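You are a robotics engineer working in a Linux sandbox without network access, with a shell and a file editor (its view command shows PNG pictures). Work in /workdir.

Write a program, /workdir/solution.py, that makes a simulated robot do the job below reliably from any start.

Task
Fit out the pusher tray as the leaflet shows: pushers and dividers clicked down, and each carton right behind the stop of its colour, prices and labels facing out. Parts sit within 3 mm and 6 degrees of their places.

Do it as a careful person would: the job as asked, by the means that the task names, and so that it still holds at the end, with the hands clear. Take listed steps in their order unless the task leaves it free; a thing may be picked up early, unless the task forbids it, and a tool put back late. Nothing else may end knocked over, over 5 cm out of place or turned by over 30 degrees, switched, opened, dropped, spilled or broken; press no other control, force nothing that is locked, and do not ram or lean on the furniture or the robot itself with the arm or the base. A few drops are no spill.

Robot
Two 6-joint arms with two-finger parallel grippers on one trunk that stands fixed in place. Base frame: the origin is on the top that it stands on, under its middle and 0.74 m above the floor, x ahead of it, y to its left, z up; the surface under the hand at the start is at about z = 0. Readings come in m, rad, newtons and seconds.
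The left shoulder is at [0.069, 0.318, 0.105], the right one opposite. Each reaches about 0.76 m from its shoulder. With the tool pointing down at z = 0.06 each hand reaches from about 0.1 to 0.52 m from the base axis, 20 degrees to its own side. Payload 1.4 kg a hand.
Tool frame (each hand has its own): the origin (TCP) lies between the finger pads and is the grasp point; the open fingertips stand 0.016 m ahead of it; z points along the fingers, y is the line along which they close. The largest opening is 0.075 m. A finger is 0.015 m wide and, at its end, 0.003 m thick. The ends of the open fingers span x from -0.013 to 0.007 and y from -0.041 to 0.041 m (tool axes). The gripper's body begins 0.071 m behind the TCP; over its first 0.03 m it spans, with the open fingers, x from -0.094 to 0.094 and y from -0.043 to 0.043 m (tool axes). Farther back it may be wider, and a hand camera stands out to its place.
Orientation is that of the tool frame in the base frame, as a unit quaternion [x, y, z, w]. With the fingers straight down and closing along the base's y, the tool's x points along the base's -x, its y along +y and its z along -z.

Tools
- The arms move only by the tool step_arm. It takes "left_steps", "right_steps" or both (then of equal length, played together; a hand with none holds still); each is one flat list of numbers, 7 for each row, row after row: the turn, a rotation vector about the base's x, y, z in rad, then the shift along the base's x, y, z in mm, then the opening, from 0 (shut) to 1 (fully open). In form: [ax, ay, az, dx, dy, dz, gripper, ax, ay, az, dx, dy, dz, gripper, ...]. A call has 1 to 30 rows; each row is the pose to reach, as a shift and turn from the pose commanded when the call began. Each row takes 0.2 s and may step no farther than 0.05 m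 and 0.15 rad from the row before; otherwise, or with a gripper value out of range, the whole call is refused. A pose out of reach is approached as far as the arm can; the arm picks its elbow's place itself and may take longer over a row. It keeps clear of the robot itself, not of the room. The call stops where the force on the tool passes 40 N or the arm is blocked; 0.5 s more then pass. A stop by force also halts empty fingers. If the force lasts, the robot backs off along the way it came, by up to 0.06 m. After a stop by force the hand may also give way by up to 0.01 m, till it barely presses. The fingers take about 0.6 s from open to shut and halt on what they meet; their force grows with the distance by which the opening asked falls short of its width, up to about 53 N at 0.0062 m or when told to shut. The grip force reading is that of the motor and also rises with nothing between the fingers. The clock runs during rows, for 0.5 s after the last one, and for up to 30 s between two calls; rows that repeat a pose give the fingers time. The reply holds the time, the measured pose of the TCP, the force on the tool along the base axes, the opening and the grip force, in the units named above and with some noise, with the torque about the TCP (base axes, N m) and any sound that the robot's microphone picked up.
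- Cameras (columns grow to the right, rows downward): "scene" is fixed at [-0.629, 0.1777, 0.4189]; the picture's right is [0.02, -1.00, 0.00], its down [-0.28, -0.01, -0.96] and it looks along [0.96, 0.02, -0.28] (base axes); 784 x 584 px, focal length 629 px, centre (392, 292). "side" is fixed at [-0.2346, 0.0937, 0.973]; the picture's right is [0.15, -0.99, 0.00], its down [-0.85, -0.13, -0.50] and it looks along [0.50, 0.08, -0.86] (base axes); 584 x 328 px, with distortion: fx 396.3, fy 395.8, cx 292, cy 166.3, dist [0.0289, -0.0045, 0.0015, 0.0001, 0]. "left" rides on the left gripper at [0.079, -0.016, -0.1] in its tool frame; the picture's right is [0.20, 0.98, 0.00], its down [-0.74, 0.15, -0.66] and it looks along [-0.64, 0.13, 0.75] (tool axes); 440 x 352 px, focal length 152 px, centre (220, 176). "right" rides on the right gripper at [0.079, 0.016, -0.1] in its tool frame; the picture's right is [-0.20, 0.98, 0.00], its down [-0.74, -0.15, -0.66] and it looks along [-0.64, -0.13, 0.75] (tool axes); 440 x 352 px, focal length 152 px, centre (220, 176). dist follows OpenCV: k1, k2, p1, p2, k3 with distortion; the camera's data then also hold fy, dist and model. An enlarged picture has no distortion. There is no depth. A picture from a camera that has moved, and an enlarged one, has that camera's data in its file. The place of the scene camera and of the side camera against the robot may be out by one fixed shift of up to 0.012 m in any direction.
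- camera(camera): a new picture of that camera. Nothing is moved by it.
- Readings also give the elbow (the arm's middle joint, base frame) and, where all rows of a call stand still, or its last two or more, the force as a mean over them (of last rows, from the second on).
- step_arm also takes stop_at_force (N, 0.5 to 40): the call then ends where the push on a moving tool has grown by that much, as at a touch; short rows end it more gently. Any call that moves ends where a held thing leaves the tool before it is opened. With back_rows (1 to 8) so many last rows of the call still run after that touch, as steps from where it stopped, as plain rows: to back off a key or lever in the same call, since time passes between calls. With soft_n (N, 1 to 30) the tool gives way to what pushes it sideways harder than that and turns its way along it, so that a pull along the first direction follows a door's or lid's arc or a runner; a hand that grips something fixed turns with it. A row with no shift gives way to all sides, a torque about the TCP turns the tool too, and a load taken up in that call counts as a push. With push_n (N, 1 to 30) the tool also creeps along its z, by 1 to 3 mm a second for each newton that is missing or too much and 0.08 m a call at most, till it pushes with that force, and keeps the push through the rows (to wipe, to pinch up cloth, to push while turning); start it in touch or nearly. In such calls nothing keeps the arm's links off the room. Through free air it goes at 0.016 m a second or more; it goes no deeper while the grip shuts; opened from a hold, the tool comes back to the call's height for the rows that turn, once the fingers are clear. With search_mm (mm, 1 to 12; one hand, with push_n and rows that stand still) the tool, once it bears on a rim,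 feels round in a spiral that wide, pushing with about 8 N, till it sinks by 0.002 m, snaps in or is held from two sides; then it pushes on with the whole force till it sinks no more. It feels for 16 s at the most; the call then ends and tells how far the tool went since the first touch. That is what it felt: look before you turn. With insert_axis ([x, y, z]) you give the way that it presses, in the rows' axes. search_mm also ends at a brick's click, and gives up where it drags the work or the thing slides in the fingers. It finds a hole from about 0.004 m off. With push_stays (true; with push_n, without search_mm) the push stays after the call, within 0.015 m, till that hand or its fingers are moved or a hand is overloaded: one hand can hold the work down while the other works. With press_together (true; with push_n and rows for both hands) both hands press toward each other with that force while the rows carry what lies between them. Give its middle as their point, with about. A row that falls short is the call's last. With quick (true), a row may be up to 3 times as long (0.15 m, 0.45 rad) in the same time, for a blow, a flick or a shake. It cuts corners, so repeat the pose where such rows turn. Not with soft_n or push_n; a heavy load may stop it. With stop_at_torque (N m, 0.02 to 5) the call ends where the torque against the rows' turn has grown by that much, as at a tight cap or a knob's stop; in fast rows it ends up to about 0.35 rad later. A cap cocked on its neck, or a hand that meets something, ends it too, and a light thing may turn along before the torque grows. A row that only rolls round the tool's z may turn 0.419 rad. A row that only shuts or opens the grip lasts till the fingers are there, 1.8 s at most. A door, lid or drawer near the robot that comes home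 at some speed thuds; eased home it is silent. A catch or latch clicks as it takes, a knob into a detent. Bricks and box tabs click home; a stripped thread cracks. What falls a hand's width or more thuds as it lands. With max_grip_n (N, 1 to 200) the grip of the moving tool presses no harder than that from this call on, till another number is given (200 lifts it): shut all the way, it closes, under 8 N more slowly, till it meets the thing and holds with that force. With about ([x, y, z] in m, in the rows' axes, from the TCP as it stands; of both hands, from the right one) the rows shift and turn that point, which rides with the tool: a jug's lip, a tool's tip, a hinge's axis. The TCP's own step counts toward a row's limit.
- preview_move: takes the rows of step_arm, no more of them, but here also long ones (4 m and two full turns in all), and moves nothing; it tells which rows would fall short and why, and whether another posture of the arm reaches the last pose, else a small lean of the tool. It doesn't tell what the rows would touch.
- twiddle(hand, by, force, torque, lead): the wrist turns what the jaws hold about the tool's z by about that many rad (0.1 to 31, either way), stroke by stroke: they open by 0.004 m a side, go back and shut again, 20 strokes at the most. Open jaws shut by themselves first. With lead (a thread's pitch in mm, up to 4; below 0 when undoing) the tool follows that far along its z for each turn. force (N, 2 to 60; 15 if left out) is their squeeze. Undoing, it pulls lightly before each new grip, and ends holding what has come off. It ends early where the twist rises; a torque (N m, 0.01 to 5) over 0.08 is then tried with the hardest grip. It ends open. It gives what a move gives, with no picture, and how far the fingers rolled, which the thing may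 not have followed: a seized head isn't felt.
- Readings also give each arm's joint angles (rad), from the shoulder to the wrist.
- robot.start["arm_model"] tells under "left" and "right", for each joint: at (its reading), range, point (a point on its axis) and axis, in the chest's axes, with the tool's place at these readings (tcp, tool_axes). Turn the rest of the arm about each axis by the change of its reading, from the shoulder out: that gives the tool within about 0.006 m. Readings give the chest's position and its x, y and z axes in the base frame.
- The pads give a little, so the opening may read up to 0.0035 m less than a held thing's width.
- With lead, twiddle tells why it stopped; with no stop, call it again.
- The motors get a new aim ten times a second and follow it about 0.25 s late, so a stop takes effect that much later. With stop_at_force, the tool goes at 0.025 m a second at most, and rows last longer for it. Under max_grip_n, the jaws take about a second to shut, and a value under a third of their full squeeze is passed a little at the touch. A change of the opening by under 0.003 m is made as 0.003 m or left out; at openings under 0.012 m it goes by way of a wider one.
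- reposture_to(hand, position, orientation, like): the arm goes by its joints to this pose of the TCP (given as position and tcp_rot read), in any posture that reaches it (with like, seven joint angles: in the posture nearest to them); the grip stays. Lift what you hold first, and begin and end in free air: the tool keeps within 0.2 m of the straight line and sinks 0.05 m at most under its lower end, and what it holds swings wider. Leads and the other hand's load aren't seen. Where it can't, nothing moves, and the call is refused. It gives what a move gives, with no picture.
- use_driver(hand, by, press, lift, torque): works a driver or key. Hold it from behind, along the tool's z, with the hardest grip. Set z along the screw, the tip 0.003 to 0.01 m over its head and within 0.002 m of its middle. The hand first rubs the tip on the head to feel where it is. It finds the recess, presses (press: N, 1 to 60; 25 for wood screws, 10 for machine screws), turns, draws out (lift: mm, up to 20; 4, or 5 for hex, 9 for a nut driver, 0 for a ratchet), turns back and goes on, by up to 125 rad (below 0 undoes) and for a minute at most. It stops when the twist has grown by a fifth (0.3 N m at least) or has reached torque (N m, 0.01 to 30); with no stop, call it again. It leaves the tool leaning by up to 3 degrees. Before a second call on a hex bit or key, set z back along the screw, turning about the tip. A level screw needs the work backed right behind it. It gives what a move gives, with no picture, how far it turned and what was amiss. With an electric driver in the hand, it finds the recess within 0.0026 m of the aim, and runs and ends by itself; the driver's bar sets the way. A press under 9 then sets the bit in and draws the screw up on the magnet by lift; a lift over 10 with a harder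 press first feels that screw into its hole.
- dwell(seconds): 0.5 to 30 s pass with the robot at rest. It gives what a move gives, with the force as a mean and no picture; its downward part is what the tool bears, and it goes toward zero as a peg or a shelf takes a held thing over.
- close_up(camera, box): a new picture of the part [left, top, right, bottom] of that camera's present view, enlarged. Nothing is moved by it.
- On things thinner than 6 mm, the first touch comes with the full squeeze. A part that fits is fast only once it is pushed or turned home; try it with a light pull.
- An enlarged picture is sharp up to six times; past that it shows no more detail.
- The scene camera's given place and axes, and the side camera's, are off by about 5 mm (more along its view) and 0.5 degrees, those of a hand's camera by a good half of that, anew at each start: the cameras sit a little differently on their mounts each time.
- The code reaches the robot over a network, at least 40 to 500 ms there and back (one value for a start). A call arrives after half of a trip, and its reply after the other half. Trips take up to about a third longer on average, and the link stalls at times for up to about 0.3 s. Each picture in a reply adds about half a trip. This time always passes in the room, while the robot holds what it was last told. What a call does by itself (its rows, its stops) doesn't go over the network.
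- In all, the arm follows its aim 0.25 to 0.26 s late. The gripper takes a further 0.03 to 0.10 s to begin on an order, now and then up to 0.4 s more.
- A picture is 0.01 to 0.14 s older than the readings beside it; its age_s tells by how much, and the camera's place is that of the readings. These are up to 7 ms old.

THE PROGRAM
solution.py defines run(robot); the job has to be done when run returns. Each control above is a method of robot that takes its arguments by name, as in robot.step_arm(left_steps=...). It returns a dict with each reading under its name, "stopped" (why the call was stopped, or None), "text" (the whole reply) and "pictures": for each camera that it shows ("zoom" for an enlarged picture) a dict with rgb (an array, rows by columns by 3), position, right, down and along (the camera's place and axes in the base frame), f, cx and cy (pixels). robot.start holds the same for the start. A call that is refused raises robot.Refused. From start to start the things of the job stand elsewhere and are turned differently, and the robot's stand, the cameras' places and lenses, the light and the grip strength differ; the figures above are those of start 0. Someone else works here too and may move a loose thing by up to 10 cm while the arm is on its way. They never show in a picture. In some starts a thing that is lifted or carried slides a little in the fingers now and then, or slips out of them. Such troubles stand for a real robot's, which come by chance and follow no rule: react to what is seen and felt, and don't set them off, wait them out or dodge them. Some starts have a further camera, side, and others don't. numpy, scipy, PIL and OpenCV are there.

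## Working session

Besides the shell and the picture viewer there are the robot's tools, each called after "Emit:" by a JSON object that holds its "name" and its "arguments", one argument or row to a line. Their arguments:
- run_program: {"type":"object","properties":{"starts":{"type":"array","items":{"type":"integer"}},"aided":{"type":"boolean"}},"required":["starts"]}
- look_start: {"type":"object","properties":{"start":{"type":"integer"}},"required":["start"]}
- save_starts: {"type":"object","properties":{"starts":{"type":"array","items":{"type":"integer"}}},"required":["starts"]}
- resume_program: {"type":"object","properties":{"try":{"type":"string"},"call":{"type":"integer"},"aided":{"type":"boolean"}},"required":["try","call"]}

Start 0 reads:
clock: 0.0
left_position: [0.1881, 0.6313, 0.1127]
left_tcp_rot: [-0.011, 1.0, 0.005, -0.001]
left_contact_force: [0.3, 0.5, -0.4]
left_wrist_torque: [0.01, 0.01, -0.03]
left_finger_gap: 0.075
left_grasp_force: 0.1
left_joint angles: [-1.091, 0.387, 0.0, 1.408, 1.335, 1.578, -1.068]
left_elbow: [0.1149, 0.4059, 0.349]
right_position: [0.3083, -0.2927, 0.1248]
right_tcp_rot: [0.004, 1.0, 0.01, 0.0]
right_contact_force: [-0.1, 0.2, 0.4]
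right_wrist_torque: [0.0, -0.01, -0.02]
right_finger_gap: 0.075
right_grasp_force: 0.1
right_joint angles: [0.012, 0.075, 0.0, 1.749, 1.318, 1.55, 0.019]
right_elbow: [0.0999, -0.299, 0.3679]
chest position: [0.0001, -0.0, 0.1052]
chest axes: [[1.0, 0.0, 0.0], [0.0, 1.0, 0.0], [0.0, 0.0, 1.0]]
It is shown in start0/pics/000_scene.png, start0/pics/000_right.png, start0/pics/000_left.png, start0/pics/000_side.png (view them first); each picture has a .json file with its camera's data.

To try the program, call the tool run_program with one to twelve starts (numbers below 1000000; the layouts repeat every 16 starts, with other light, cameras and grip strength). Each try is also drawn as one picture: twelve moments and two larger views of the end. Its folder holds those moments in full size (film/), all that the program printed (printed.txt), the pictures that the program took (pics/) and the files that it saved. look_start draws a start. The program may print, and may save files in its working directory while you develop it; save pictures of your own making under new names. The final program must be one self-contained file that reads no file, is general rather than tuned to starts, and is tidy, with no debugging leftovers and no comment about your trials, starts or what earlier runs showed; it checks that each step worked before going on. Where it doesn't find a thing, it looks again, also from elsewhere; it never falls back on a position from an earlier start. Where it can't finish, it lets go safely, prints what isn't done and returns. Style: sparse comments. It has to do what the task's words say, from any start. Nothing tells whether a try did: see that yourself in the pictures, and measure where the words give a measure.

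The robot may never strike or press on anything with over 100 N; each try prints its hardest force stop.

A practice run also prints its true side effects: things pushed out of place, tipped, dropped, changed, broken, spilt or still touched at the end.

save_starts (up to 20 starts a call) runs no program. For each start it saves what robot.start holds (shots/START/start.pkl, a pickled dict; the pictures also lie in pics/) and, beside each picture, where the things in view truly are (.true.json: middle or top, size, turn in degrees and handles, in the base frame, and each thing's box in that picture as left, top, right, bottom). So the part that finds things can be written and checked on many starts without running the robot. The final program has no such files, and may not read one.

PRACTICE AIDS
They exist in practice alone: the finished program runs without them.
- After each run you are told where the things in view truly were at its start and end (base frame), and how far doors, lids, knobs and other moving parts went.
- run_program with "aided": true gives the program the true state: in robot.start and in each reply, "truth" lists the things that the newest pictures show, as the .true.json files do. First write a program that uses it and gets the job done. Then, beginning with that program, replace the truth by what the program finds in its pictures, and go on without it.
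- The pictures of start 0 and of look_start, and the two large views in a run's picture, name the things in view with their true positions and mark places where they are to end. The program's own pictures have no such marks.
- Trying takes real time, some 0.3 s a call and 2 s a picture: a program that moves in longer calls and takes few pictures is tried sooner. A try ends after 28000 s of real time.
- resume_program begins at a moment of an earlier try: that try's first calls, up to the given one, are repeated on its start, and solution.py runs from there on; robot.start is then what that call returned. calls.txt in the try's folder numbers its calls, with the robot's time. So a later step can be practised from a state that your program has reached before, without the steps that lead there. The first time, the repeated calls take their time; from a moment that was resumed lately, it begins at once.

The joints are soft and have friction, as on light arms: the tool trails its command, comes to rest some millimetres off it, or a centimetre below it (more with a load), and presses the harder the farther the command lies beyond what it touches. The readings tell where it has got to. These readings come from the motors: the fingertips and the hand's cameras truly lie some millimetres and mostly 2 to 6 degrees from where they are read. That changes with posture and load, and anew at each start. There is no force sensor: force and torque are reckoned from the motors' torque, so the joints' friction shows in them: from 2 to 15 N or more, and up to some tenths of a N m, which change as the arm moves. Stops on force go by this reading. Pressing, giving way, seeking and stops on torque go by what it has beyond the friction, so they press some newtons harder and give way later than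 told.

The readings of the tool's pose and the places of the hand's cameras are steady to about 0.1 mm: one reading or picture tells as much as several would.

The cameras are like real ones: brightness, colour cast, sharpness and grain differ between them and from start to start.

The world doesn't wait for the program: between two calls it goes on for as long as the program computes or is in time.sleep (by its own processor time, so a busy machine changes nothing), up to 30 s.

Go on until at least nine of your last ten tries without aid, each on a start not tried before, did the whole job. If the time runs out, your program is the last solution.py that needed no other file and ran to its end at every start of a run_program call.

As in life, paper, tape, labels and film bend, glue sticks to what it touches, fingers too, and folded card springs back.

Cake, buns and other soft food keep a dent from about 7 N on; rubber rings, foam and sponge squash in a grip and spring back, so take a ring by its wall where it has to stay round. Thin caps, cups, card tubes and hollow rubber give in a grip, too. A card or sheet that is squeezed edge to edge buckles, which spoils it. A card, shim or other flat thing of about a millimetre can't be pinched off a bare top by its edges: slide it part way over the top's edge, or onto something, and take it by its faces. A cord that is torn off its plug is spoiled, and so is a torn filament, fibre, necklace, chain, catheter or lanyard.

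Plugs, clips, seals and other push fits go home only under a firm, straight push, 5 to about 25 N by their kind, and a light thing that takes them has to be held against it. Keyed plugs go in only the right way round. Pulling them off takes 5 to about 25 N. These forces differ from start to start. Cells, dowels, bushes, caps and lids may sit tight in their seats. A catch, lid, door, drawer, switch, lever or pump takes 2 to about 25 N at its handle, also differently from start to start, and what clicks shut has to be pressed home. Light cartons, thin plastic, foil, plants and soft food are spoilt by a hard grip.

```bash
cd /workdir; ls -laR . | head -50; for f in start0/pics/*.json; do echo $f; cat $f; echo; done; nproc; free -g; python3 -c "import numpy, scipy, cv2, PIL; print(numpy.__version__, scipy.__version__, cv2.__version__, PIL.__version__)"; pip list 2>/dev/null
```

```text
.:
total 16
drwxr-xr-x  4 agent agent 4096 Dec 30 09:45 .
drwxr-xr-x 22 root  root  4096 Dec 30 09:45 ..
drwxr-xr-x  2 agent agent 4096 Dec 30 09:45 pics
drwxr-xr-x  3 agent agent 4096 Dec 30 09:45 start0

./pics:
total 8
drwxr-xr-x 2 agent agent 4096 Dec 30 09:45 .
drwxr-xr-x 4 agent agent 4096 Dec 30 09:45 ..

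./start0:
total 12
drwxr-xr-x 3 agent agent 4096 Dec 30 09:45 .
drwxr-xr-x 4 agent agent 4096 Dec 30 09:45 ..
drwxr-xr-x 2 agent agent 4096 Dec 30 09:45 pics

./start0/pics:
total 1404
drwxr-xr-x 2 agent agent   4096 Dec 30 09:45 .
drwxr-xr-x 3 agent agent   4096 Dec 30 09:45 ..
-rw-r--r-- 1 agent agent    197 Jan  1  1970 000_left.json
-rw-r--r-- 1 agent agent 237843 Jan  1  1970 000_left.png
-rw-r--r-- 1 agent agent    200 Jan  1  1970 000_right.json
-rw-r--r-- 1 agent agent 227390 Jan  1  1970 000_right.png
-rw-r--r-- 1 agent agent    195 Jan  1  1970 000_scene.json
-rw-r--r-- 1 agent agent 643198 Jan  1  1970 000_scene.png
-rw-r--r-- 1 agent agent    275 Jan  1  1970 000_side.json
-rw-r--r-- 1 agent agent 291209 Jan  1  1970 000_side.png
start0/pics/000_left.json
{"position": [0.1102, 0.612, 0.2131], "right": [-0.2227, 0.9748, 0.0098], "down": [0.7373, 0.1619, 0.6559], "along": [0.6378, 0.1534, -0.7549], "f": 152.2, "cx": 220.0, "cy": 176.0, "age_s": 0.104}
start0/pics/000_right.json
{"position": [0.2296, -0.2781, 0.2263], "right": [0.2109, 0.9773, 0.0195], "down": [0.7374, -0.1722, 0.6532], "along": [0.6418, -0.1234, -0.7569], "f": 152.2, "cx": 220.0, "cy": 176.0, "age_s": 0.075}
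start0/pics/000_scene.json
{"position": [-0.629, 0.1777, 0.4189], "right": [0.0234, -0.9997, 0.0], "down": [-0.279, -0.0065, -0.9603], "along": [0.96, 0.0225, -0.2791], "f": 628.9, "cx": 392.0, "cy": 292.0, "age_s": 0.099}
start0/pics/000_side.json
{"position": [-0.2346, 0.0937, 0.973], "right": [0.1545, -0.988, 0.0], "down": [-0.8543, -0.1336, -0.5024], "along": [0.4963, 0.0776, -0.8647], "f": 396.3, "cx": 292.0, "cy": 166.3, "fy": 395.8, "dist": [0.0289, -0.0045, 0.0015, 0.0001, 0], "model": "radial", "age_s": 0.098}
2
               total        used        free      shared  buff/cache   available
Mem:               3           0           3           0           0           3
Swap:              0           0           0
2.3.5 1.16.1 4.12.0 12.3.0
```

View /workdir/start0/pics/000_scene.png

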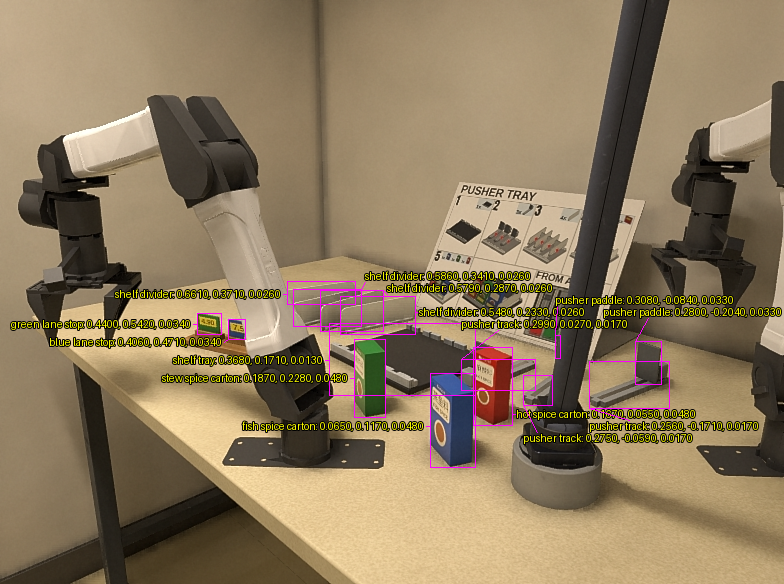

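View /workdir/start0/pics/000_side.png

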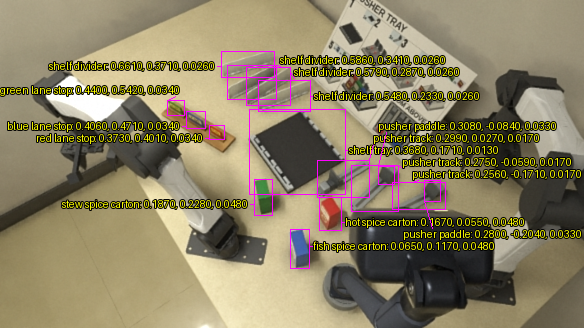

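View /workdir/start0/pics/000_left.png

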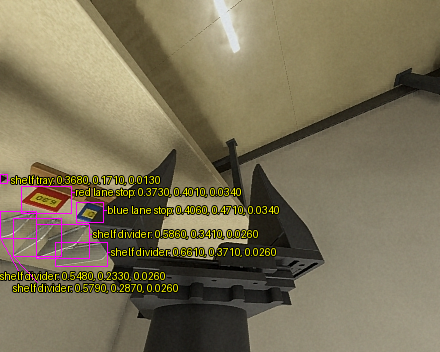

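View /workdir/start0/pics/000_right.png

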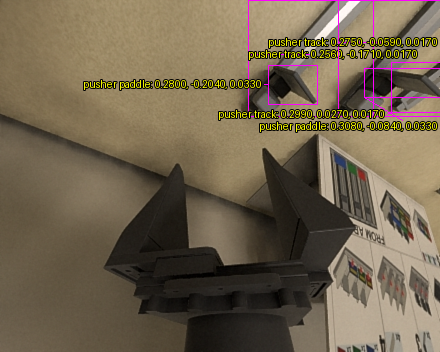

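Emit:
{"name": "save_starts", "arguments": {
  "starts": [0,1,2,3,4,5,6,7,8,9,10,11,12,13,14,15]
}}

```text
shots/0: start.pkl, pics/000_scene.true.json, pics/000_right.true.json, pics/000_left.true.json, pics/000_side.true.json
shots/1: start.pkl, pics/000_scene.true.json, pics/000_right.true.json, pics/000_left.true.json, pics/000_side.true.json
shots/2: start.pkl, pics/000_scene.true.json, pics/000_right.true.json, pics/000_left.true.json, pics/000_side.true.json
shots/3: start.pkl, pics/000_scene.true.json, pics/000_right.true.json, pics/000_left.true.json, pics/000_side.true.json
shots/4: start.pkl, pics/000_scene.true.json, pics/000_right.true.json, pics/000_left.true.json, pics/000_side.true.json
shots/5: start.pkl, pics/000_scene.true.json, pics/000_right.true.json, pics/000_left.true.json, pics/000_side.true.json
shots/6: start.pkl, pics/000_scene.true.json, pics/000_right.true.json, pics/000_left.true.json, pics/000_side.true.json
shots/7: start.pkl, pics/000_scene.true.json, pics/000_right.true.json, pics/000_left.true.json, pics/000_side.true.json
shots/8: start.pkl, pics/000_scene.true.json, pics/000_right.true.json, pics/000_left.true.json, pics/000_side.true.json
shots/9: start.pkl, pics/000_scene.true.json, pics/000_right.true.json, pics/000_left.true.json, pics/000_side.true.json
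shots/10: start.pkl, pics/000_scene.true.json, pics/000_right.true.json, pics/000_left.true.json, pics/000_side.true.json
shots/11: start.pkl, pics/000_scene.true.json, pics/000_right.true.json, pics/000_left.true.json, pics/000_side.true.json
shots/12: start.pkl, pics/000_scene.true.json, pics/000_right.true.json, pics/000_left.true.json, pics/000_side.true.json
shots/13: start.pkl, pics/000_scene.true.json, pics/000_right.true.json, pics/000_left.true.json, pics/000_side.true.json
shots/14: start.pkl, pics/000_scene.true.json, pics/000_right.true.json, pics/000_left.true.json, pics/000_side.true.json
shots/15: start.pkl, pics/000_scene.true.json, pics/000_right.true.json, pics/000_left.true.json, pics/000_side.true.json
```

```bash
cd /workdir; ls -R shots/0; cat shots/0/pics/000_scene.true.json; echo; cat shots/0/pics/000_side.true.json; python3 -c "
import pickle
d=pickle.load(open('shots/0/start.pkl','rb'))
for k,v in d.items():
    if k=='pictures':
        for c,p in v.items(): print(c,{a:(b.shape if hasattr(b,'shape') and b.ndim>1 else b) for a,b in p.items()})
    else: print(k,':',v)
"
```

```text
shots/0:
pics
start.pkl

shots/0/pics:
000_left.json
000_left.png
000_left.true.json
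000_right.json
000_right.png
000_right.true.json
000_scene.json
000_scene.png
000_scene.true.json
000_side.json
000_side.png
000_side.true.json
{"time_s": 0.0, "things": [{"name": "shelf tray", "centre": [0.368, 0.171, 0.013], "size": [0.212, 0.192, 0.026], "yaw": -138.0, "tilt": 0, "foot_top_z": [0.0, 0.026], "box": [329, 323, 475, 395]}, {"name": "red lane stop", "centre": [0.373, 0.401, 0.034], "size": [0.044, 0.004, 0.044], "yaw": -116.0, "tilt": 0, "foot_top_z": [0.012, 0.056]}, {"name": "hot spice carton", "centre": [0.167, 0.055, 0.048], "size": [0.044, 0.03, 0.096], "yaw": -142.0, "tilt": 0, "foot_top_z": [0.0, 0.096], "box": [473, 347, 512, 425]}, {"name": "green lane stop", "centre": [0.44, 0.542, 0.034], "size": [0.052, 0.004, 0.044], "yaw": -116.0, "tilt": 0, "foot_top_z": [0.012, 0.056], "box": [197, 313, 221, 334]}, {"name": "stew spice carton", "centre": [0.187, 0.228, 0.048], "size": [0.052, 0.03, 0.096], "yaw": -158.0, "tilt": 0, "foot_top_z": [0.0, 0.096], "box": [354, 339, 385, 417]}, {"name": "blue lane stop", "centre": [0.406, 0.471, 0.034], "size": [0.06, 0.004, 0.044], "yaw": -116.0, "tilt": 0, "foot_top_z": [0.012, 0.056], "box": [228, 319, 245, 339]}, {"name": "fish spice carton", "centre": [0.065, 0.117, 0.048], "size": [0.06, 0.03, 0.096], "yaw": -157.0, "tilt": 0, "foot_top_z": [0.0, 0.096], "box": [430, 373, 475, 467]}, {"name": "pusher track", "centre": [0.256, -0.171, 0.017], "size": [0.028, 0.174, 0.034], "yaw": -144.0, "tilt": 0, "foot_top_z": [0.0, 0.034], "box": [589, 361, 669, 408]}, {"name": "pusher track", "centre": [0.275, -0.059, 0.017], "size": [0.028, 0.174, 0.034], "yaw": -128.0, "tilt": 0, "foot_top_z": [0.0, 0.034], "box": [523, 375, 552, 405]}, {"name": "pusher track", "centre": [0.299, 0.027, 0.017], "size": [0.028, 0.174, 0.034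], "yaw": 43.0, "tilt": 0, "foot_top_z": [0.0, 0.034], "box": [461, 359, 535, 390]}, {"name": "shelf divider", "centre": [0.548, 0.233, 0.026], "size": [0.014, 0.174, 0.052], "yaw": -145.0, "tilt": 0, "foot_top_z": [0.0, 0.052], "box": [340, 296, 415, 334]}, {"name": "shelf divider", "centre": [0.579, 0.287, 0.026], "size": [0.014, 0.174, 0.052], "yaw": -131.0, "tilt": 0, "foot_top_z": [0.0, 0.052], "box": [320, 290, 383, 331]}, {"name": "shelf divider", "centre": [0.586, 0.341, 0.026], "size": [0.014, 0.174, 0.052], "yaw": -137.0, "tilt": 0, "foot_top_z": [0.0, 0.052], "box": [293, 289, 361, 326]}, {"name": "shelf divider", "centre": [0.661, 0.371, 0.026], "size": [0.014, 0.174, 0.052], "yaw": -149.0, "tilt": 0, "foot_top_z": [0.0, 0.052], "box": [287, 281, 355, 304]}, {"name": "pusher paddle", "centre": [0.28, -0.204, 0.033], "moves": "slides", "axis": [-0.59, 0.81, 0.0], "now": 0.0002, "shut_open": [0.0, 0.114], "box": [635, 341, 661, 384]}, {"name": "pusher paddle", "centre": [0.308, -0.084, 0.033], "moves": "slides", "axis": [-0.79, 0.61, 0.0], "now": 0.0002, "shut_open": [0.0, 0.114], "box": [555, 335, 560, 358]}]}
{"time_s": 0.0, "things": [{"name": "shelf tray", "centre": [0.368, 0.171, 0.013], "size": [0.212, 0.192, 0.026], "yaw": -138.0, "tilt": 0, "foot_top_z": [0.0, 0.026], "box": [249, 109, 345, 194]}, {"name": "red lane stop", "centre": [0.373, 0.401, 0.034], "size": [0.044, 0.004, 0.044], "yaw": -116.0, "tilt": 0, "foot_top_z": [0.012, 0.056], "box": [209, 125, 224, 139]}, {"name": "hot spice carton", "centre": [0.167, 0.055, 0.048], "size": [0.044, 0.03, 0.096], "yaw": -142.0, "tilt": 0, "foot_top_z": [0.0, 0.096], "box": [319, 197, 341, 230]}, {"name": "green lane stop", "centre": [0.44, 0.542, 0.034], "size": [0.052, 0.004, 0.044], "yaw": -116.0, "tilt":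 0, "foot_top_z": [0.012, 0.056], "box": [167, 100, 184, 115]}, {"name": "stew spice carton", "centre": [0.187, 0.228, 0.048], "size": [0.052, 0.03, 0.096], "yaw": -158.0, "tilt": 0, "foot_top_z": [0.0, 0.096], "box": [254, 179, 272, 215]}, {"name": "blue lane stop", "centre": [0.406, 0.471, 0.034], "size": [0.06, 0.004, 0.044], "yaw": -116.0, "tilt": 0, "foot_top_z": [0.012, 0.056], "box": [186, 111, 205, 128]}, {"name": "fish spice carton", "centre": [0.065, 0.117, 0.048], "size": [0.06, 0.03, 0.096], "yaw": -157.0, "tilt": 0, "foot_top_z": [0.0, 0.096], "box": [290, 229, 309, 268]}, {"name": "pusher track", "centre": [0.256, -0.171, 0.017], "size": [0.028, 0.174, 0.034], "yaw": -144.0, "tilt": 0, "foot_top_z": [0.0, 0.034], "box": [392, 182, 445, 209]}, {"name": "pusher track", "centre": [0.275, -0.059, 0.017], "size": [0.028, 0.174, 0.034], "yaw": -128.0, "tilt": 0, "foot_top_z": [0.0, 0.034], "box": [351, 165, 398, 211]}, {"name": "pusher track", "centre": [0.299, 0.027, 0.017], "size": [0.028, 0.174, 0.034], "yaw": 43.0, "tilt": 0, "foot_top_z": [0.0, 0.034], "box": [317, 160, 369, 197]}, {"name": "shelf divider", "centre": [0.548, 0.233, 0.026], "size": [0.014, 0.174, 0.052], "yaw": -145.0, "tilt": 0, "foot_top_z": [0.0, 0.052], "box": [258, 80, 310, 111]}, {"name": "shelf divider", "centre": [0.579, 0.287, 0.026], "size": [0.014, 0.174, 0.052], "yaw": -131.0, "tilt": 0, "foot_top_z": [0.0, 0.052], "box": [246, 67, 290, 105]}, {"name": "shelf divider", "centre": [0.586, 0.341, 0.026], "size": [0.014, 0.174, 0.052], "yaw": -137.0, "tilt": 0, "foot_top_z": [0.0, 0.052], "box": [227, 65, 276, 99]}, {"name": "shelf divider", "centre": [0.661, 0.371, 0.026], "size": [0.014, 0.174, 0.052], "yaw": -149.0, "tilt": 0, "foot_top_z": [0.0, 0.052], "box": [221, 51, 274, 77]},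 {"name": "pusher paddle", "centre": [0.28, -0.204, 0.033], "moves": "slides", "axis": [-0.59, 0.81, 0.0], "now": 0.0002, "shut_open": [0.0, 0.114], "box": [424, 180, 440, 201]}, {"name": "pusher paddle", "centre": [0.308, -0.084, 0.033], "moves": "slides", "axis": [-0.79, 0.61, 0.0], "now": 0.0002, "shut_open": [0.0, 0.114], "box": [378, 166, 394, 184]}]}stopped : None
text : clock: 0.0
left_position: [0.1881, 0.6313, 0.1127]
left_tcp_rot: [-0.011, 1.0, 0.005, -0.001]
left_contact_force: [0.3, 0.5, -0.4]
left_wrist_torque: [0.01, 0.01, -0.03]
left_finger_gap: 0.075
left_grasp_force: 0.1
left_joint angles: [-1.091, 0.387, 0.0, 1.408, 1.335, 1.578, -1.068]
left_elbow: [0.1149, 0.4059, 0.349]
right_position: [0.3083, -0.2927, 0.1248]
right_tcp_rot: [0.004, 1.0, 0.01, 0.0]
right_contact_force: [-0.1, 0.2, 0.4]
right_wrist_torque: [0.0, -0.01, -0.02]
right_finger_gap: 0.075
right_grasp_force: 0.1
right_joint angles: [0.012, 0.075, 0.0, 1.749, 1.318, 1.55, 0.019]
right_elbow: [0.0999, -0.299, 0.3679]
chest position: [0.0001, -0.0, 0.1052]
chest axes: [[1.0, 0.0, 0.0], [0.0, 1.0, 0.0], [0.0, 0.0, 1.0]]
clock : 0.0
left_position : [0.1881, 0.6313, 0.1127]
left_tcp_rot : [-0.011, 1.0, 0.005, -0.001]
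left_contact_force : [0.3, 0.5, -0.4]
left_wrist_torque : [0.01, 0.01, -0.03]
left_finger_gap : 0.075
left_grasp_force : 0.1
left_joint angles : [-1.091, 0.387, 0.0, 1.408, 1.335, 1.578, -1.068]
left_elbow : [0.1149, 0.4059, 0.349]
right_position : [0.3083, -0.2927, 0.1248]
right_tcp_rot : [0.004, 1.0, 0.01, 0.0]
right_contact_force : [-0.1, 0.2, 0.4]
right_wrist_torque : [0.0, -0.01, -0.02]
right_finger_gap : 0.075
right_grasp_force : 0.1
right_joint angles : [0.012, 0.075, 0.0, 1.749, 1.318, 1.55, 0.019]
right_elbow : [0.0999, -0.299, 0.3679]
chest position : [0.0001, -0.0, 0.1052]
chest axes : [[1.0, 0.0, 0.0], [0.0, 1.0, 0.0], [0.0, 0.0, 1.0]]
scene {'position': array([-0.629 ,  0.1777,  0.4189]), 'right': array([ 0.0234, -0.9997,  0.    ]), 'down': array([-0.279 , -0.0065, -0.9603]), 'along': array([ 0.96  ,  0.0225, -0.2791]), 'f': 628.9, 'cx': 392.0, 'cy': 292.0, 'age_s': 0.099, 'rgb': (584, 784, 3)}
right {'position': array([ 0.2296, -0.2781,  0.2263]), 'right': array([0.2109, 0.9773, 0.0195]), 'down': array([ 0.7374, -0.1722,  0.6532]), 'along': array([ 0.6418, -0.1234, -0.7569]), 'f': 152.2, 'cx': 220.0, 'cy': 176.0, 'age_s': 0.075, 'rgb': (352, 440, 3)}
left {'position': array([0.1102, 0.612 , 0.2131]), 'right': array([-0.2227,  0.9748,  0.0098]), 'down': array([0.7373, 0.1619, 0.6559]), 'along': array([ 0.6378,  0.1534, -0.7549]), 'f': 152.2, 'cx': 220.0, 'cy': 176.0, 'age_s': 0.104, 'rgb': (352, 440, 3)}
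side {'position': array([-0.2346,  0.0937,  0.973 ]), 'right': array([ 0.1545, -0.988 ,  0.    ]), 'down': array([-0.8543, -0.1336, -0.5024]), 'along': array([ 0.4963,  0.0776, -0.8647]), 'f': 396.3, 'cx': 292.0, 'cy': 166.3, 'fy': 395.8, 'dist': array([ 0.0289, -0.0045,  0.0015,  0.0001,  0.    ]), 'model': 'radial', 'age_s': 0.098, 'rgb': (328, 584, 3)}
arm_model : {'left': {'at': [-1.08996, 0.38816, 0.0, 1.409, 1.33588, 1.57813, -1.06849], 'range': [[-2.58309, 3.01942], [-1.53589, 2.05949], [0.0, 0.0], [0.03491, 3.05433], [-1.53589, 1.53589], [0.03491, 3.10669], [-2.05949, 2.05949]], 'point': [[0.06, 0.3, -0.0409], [0.0693, 0.3177, 0.0], [0.0693, 0.3177, 0.0], [0.1155, 0.4063, 0.2444], [0.2321, 0.6299, 0.2479], [0.2507, 0.6655, 0.1743], [0.2323, 0.6309, 0.1386]], 'axis': [[0.0, 0.0, -1.0], [-0.8866, 0.4625, 0.0], [0.0, 0.0, 0.0], [-0.8866, 0.4625, 0.0], [-0.8866, 0.4625, 0.0], [0.4625, 0.8866, 0.0086], [0.0025, -0.011, 0.9999]], 'slides': [False, False, False, False, False, False, False], 'tcp': [0.188, 0.6314, 0.0077], 'tool_axes': [[-0.9998, -0.0216, 0.0023], [-0.0215, 0.9997, 0.0111], [-0.0025, 0.011, -0.9999]]}, 'right': {'at': [0.01204, 0.07522, 0.0, 1.74899, 1.31685, 1.54915, 0.01885], 'range': [[-2.58309, 3.01942], [-1.53589, 2.05949], [0.0, 0.0], [0.03491, 3.05433], [-1.53589, 1.53589], [0.03491, 3.10669], [-2.05949, 2.05949]], 'point': [[0.06, -0.3, -0.0409], [0.08, -0.2997, 0.0], [0.08, -0.2997, 0.0], [0.0998, -0.2995, 0.2633], [0.352, -0.2965, 0.26], [0.3916, -0.296, 0.186], [0.3521, -0.2957, 0.1507]], 'axis': [[0.0, 0.0, 1.0], [-0.0121, 0.9999, 0.0], [0.0, 0.0, 0.0], [-0.0121, 0.9999, 0.0], [-0.0121, 0.9999, 0.0], [-0.9999, -0.0121, -0.0005], [0.0003, 0.0217, -0.9998]], 'slides': [False, False, False, False, False, False, False], 'tcp': [0.3081, -0.2926, 0.0197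], 'tool_axes': [[-1.0, 0.0068, -0.0001], [0.0068, 0.9997, 0.0217], [0.0003, 0.0217, -0.9998]]}}
```

```bash
cd /workdir; mkdir -p v; python3 -c "
from PIL import Image
for g in range(4):
    im=Image.new('RGB',(784*2,584*2))
    for i in range(4):
        a=Image.open(f'shots/{g*4+i}/pics/000_scene.png')
        print(a.size)
        im.paste(a,((i%2)*784,(i//2)*584))
    im.save(f'v/scenes{g}.png')
"
```

```text
(784, 584)
(784, 584)
(784, 584)
(784, 584)
(784, 584)
(784, 584)
(784, 584)
(784, 584)
(784, 584)
(784, 584)
(784, 584)
(784, 584)
(784, 584)
(784, 584)
(784, 584)
(784, 584)
```

View /workdir/v/scenes0.png

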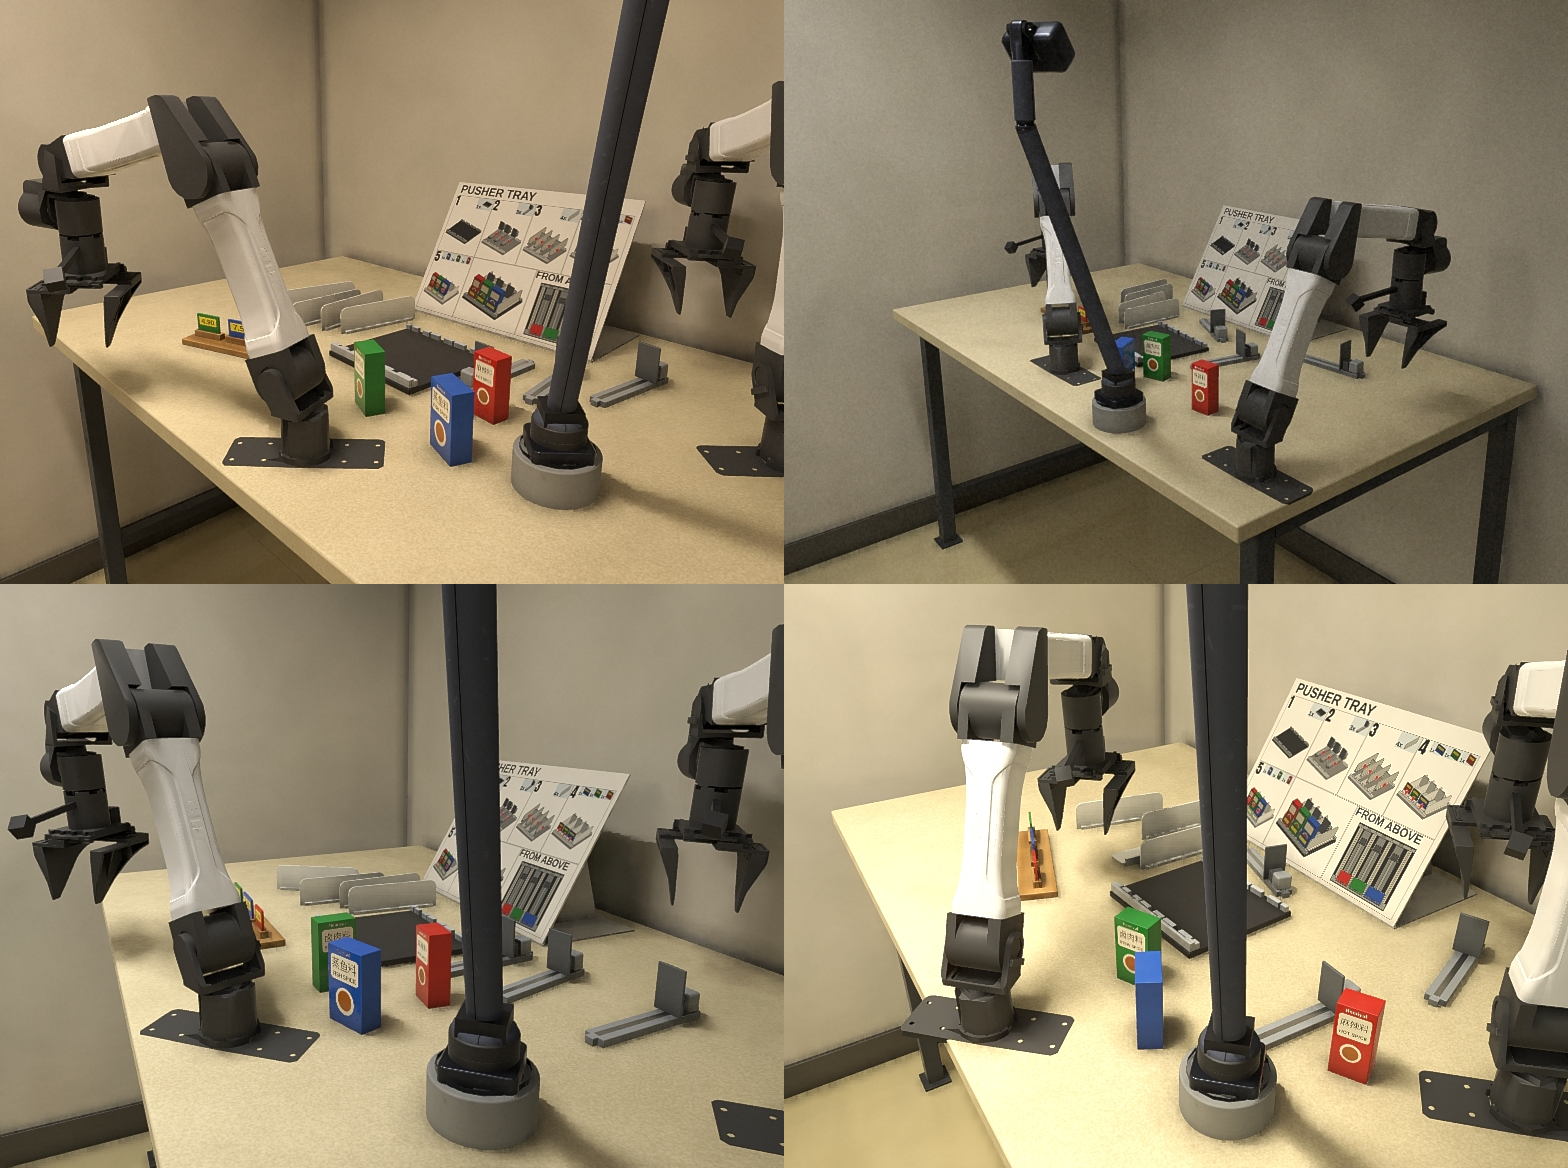

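View /workdir/v/scenes1.png

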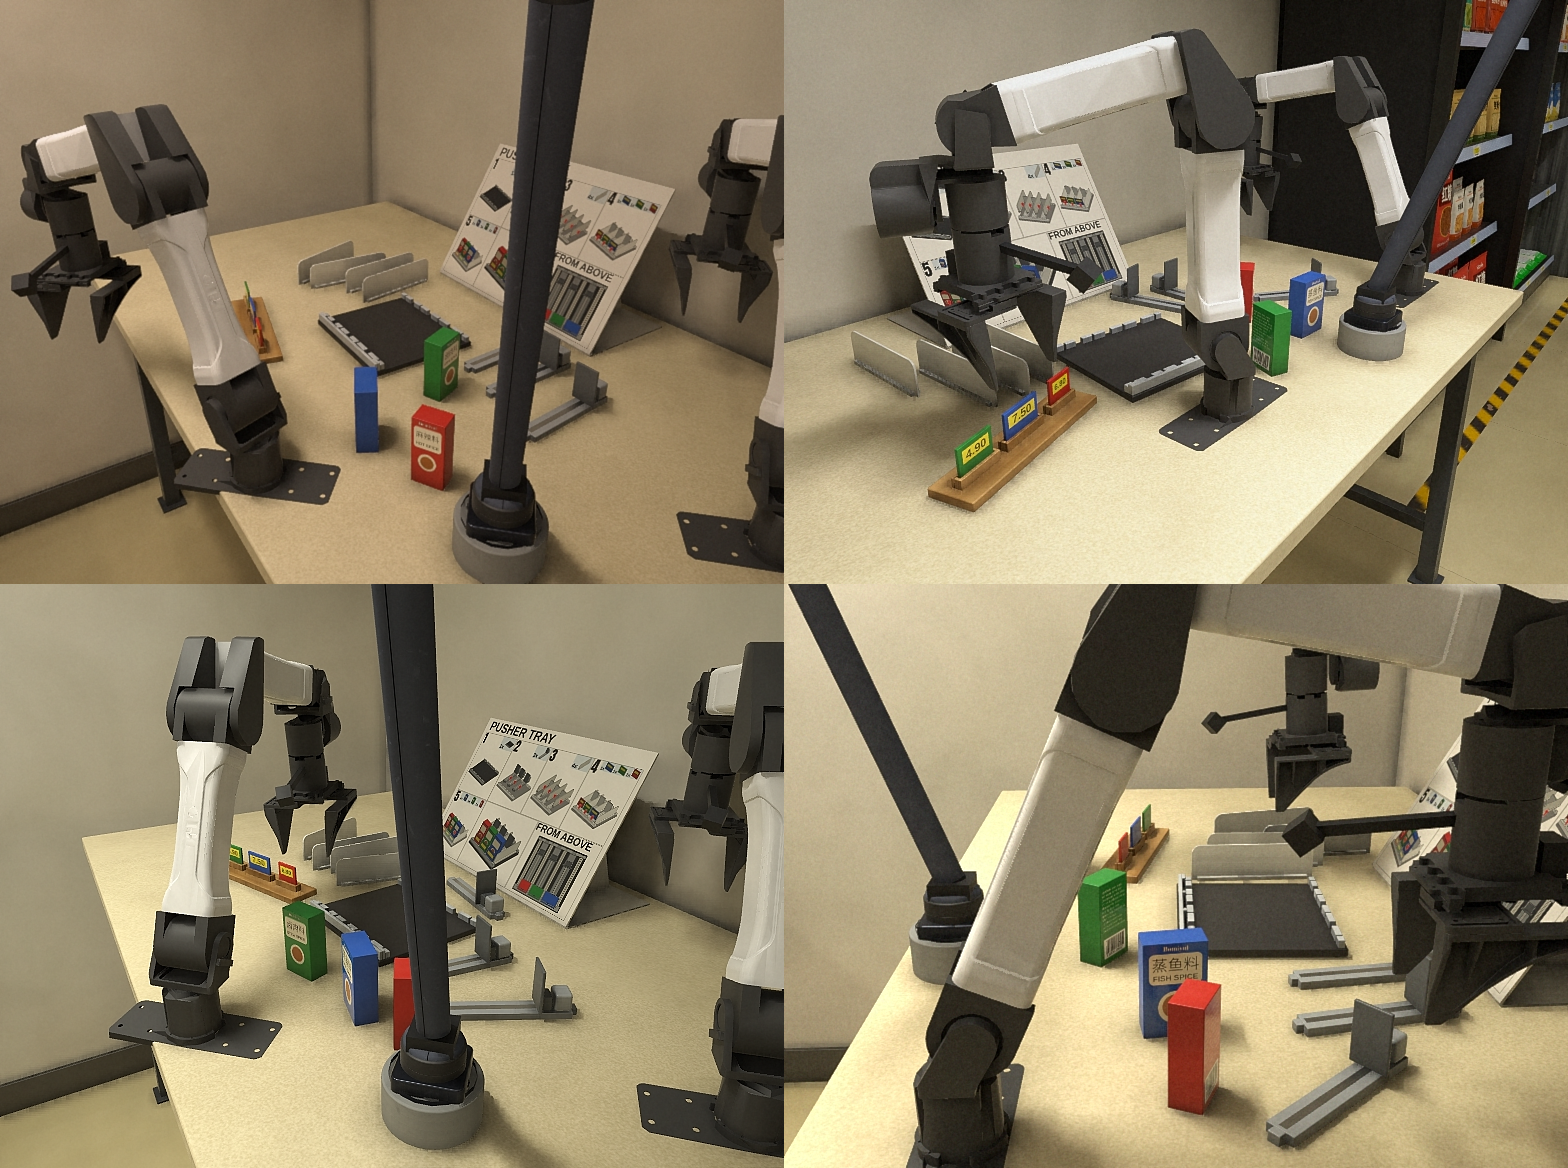

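View /workdir/v/scenes2.png

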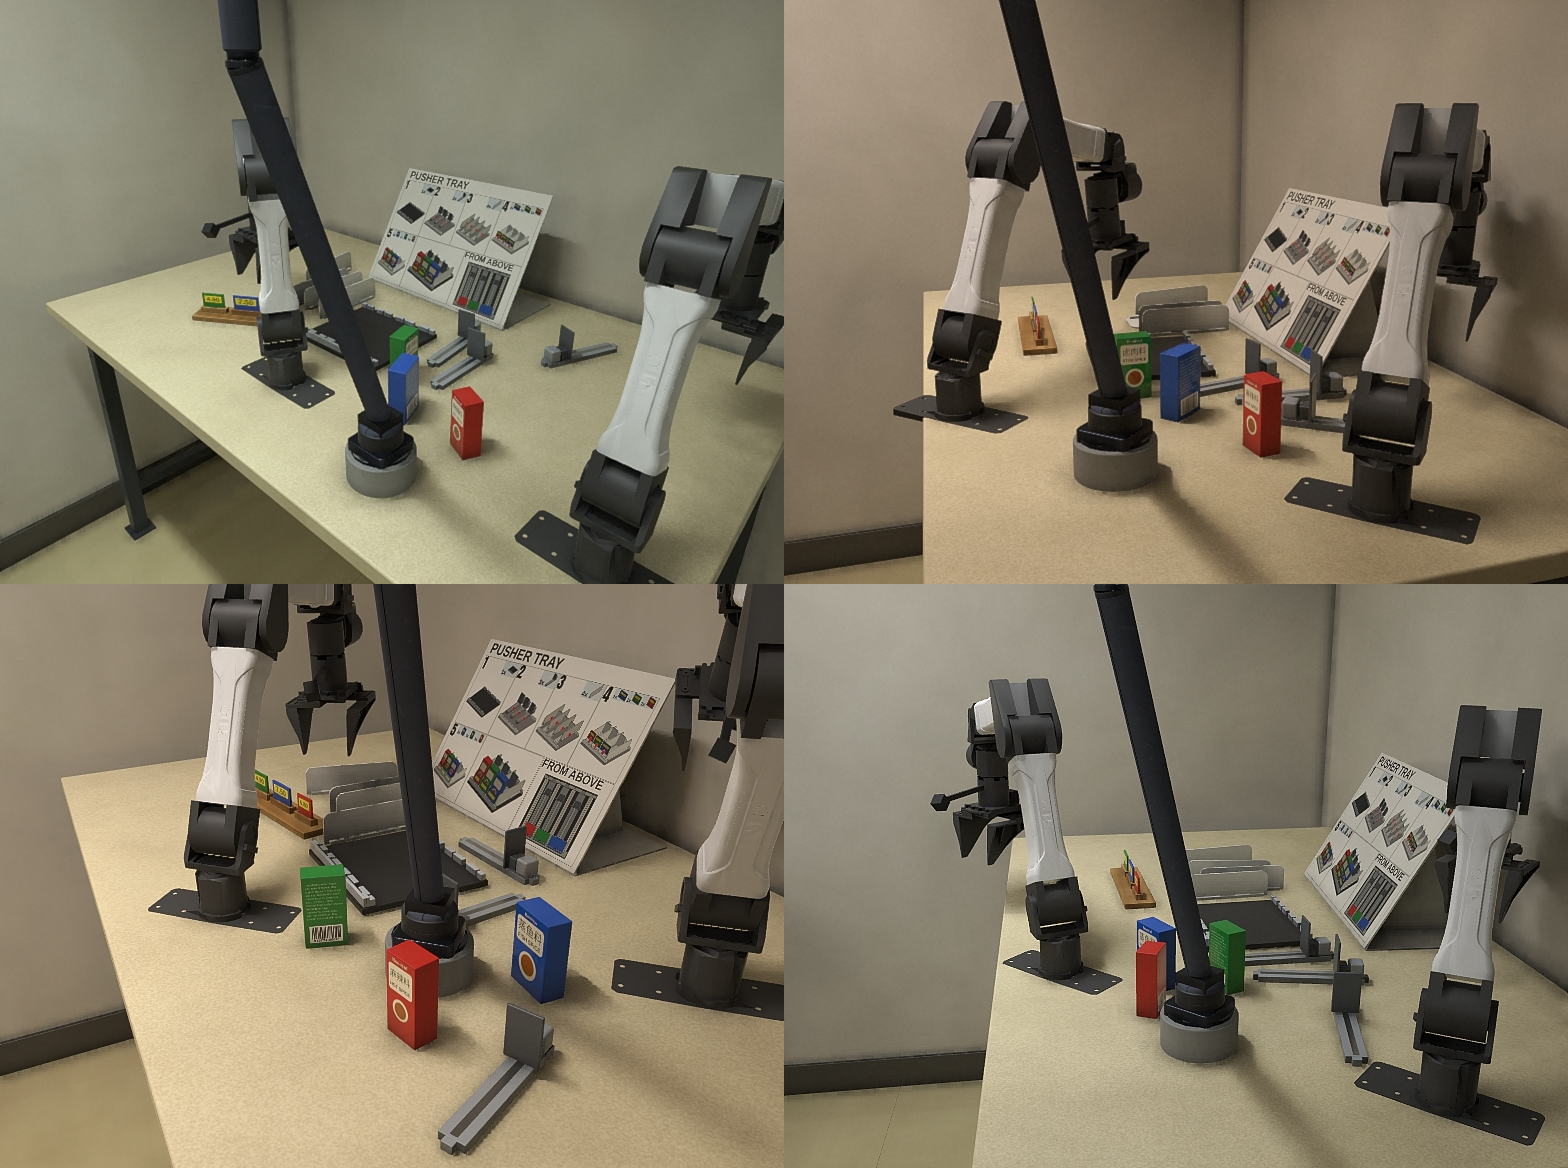

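View /workdir/v/scenes3.png

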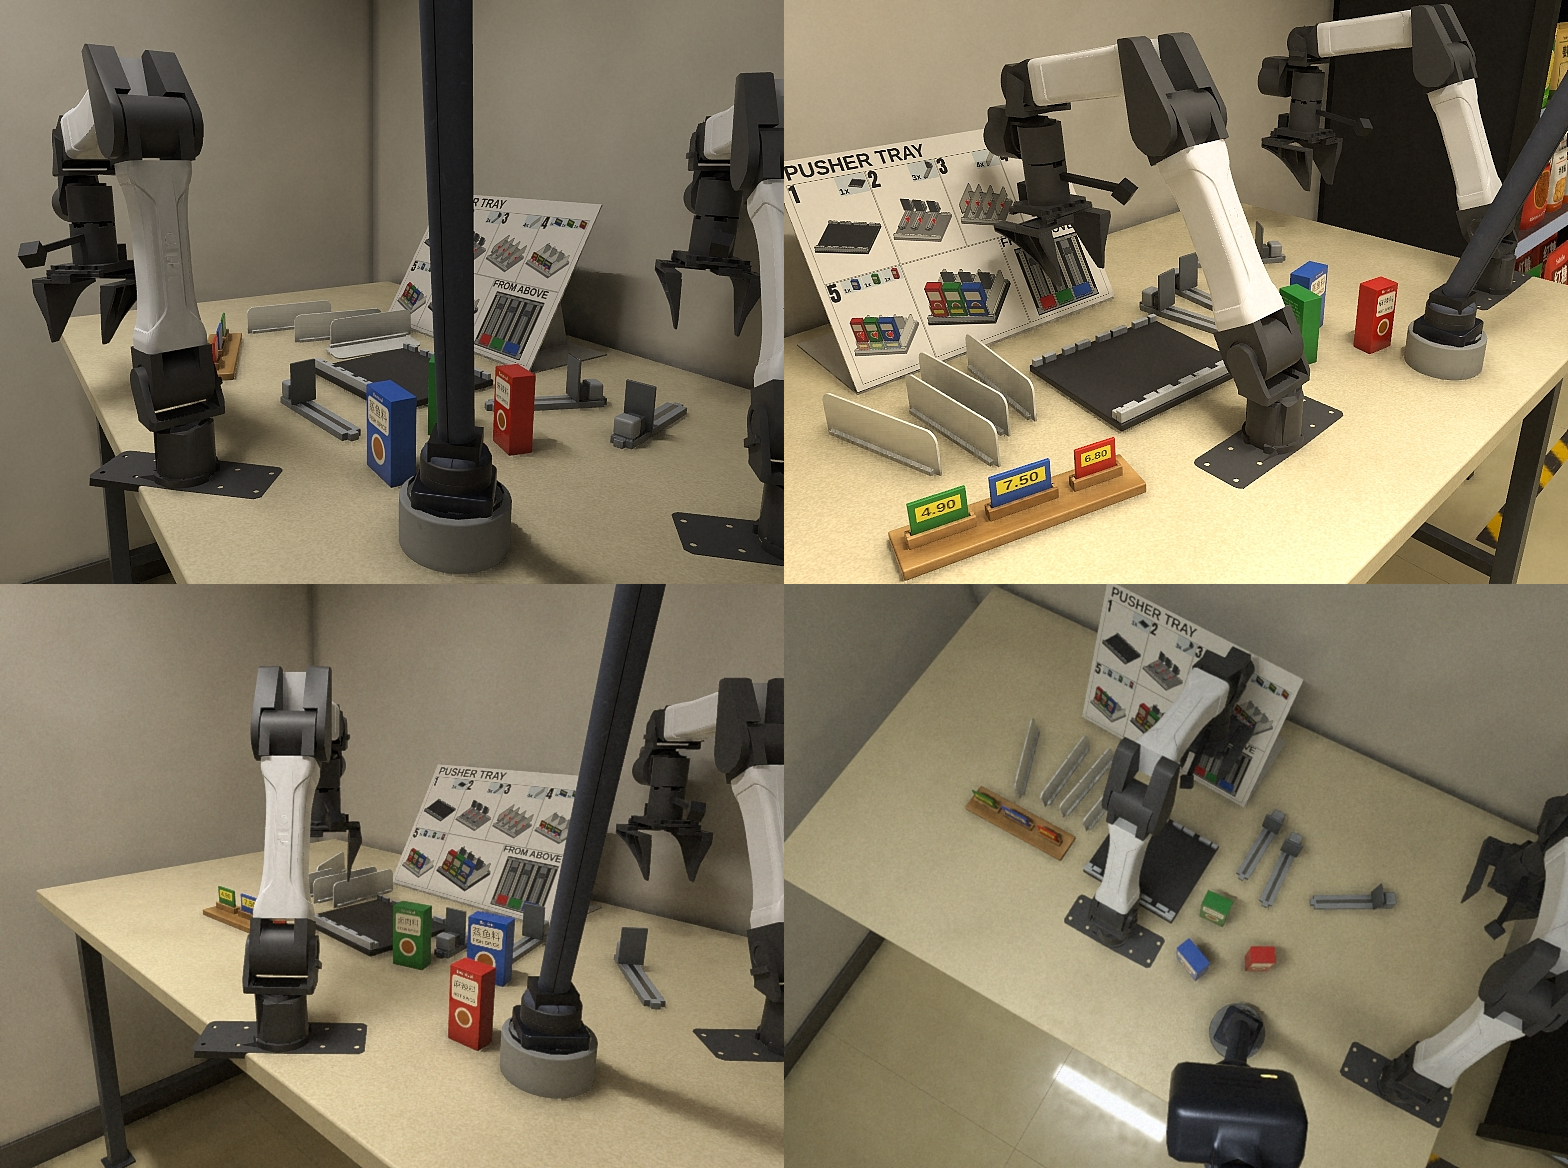

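Emit:
{"name": "look_start", "arguments": {
  "start": 1
}}

```text
clock: 0.0
left_position: [0.1882, 0.6288, 0.1092]
left_tcp_rot: [-0.011, 1.0, -0.002, -0.002]
left_contact_force: [0.7, 0.0, 0.1]
left_wrist_torque: [-0.01, -0.02, 0.03]
left_finger_gap: 0.075
left_grasp_force: 0.1
left_joint angles: [-1.089, 0.393, 0.0, 1.417, 1.337, 1.573, -1.066]
left_elbow: [0.1162, 0.4069, 0.349]
right_position: [0.3989, -0.2925, 0.123]
right_tcp_rot: [0.003, 1.0, 0.01, -0.004]
right_contact_force: [-0.3, 0.5, -0.4]
right_wrist_torque: [0.02, -0.02, 0.01]
right_finger_gap: 0.075
right_grasp_force: 0.1
right_joint angles: [0.009, 0.445, 0.0, 1.288, 1.417, 1.55, 0.016]
right_elbow: [0.1941, -0.299, 0.3432]
chest position: [0.0, 0.0, 0.105]
chest axes: [[1.0, 0.0, 0.0], [0.0, 1.0, 0.0], [0.0, 0.0, 1.0]]
pictures: runs/002_start1/pics/000_scene.png, runs/002_start1/pics/000_right.png, runs/002_start1/pics/000_left.png, runs/002_start1/pics/000_side.png
```

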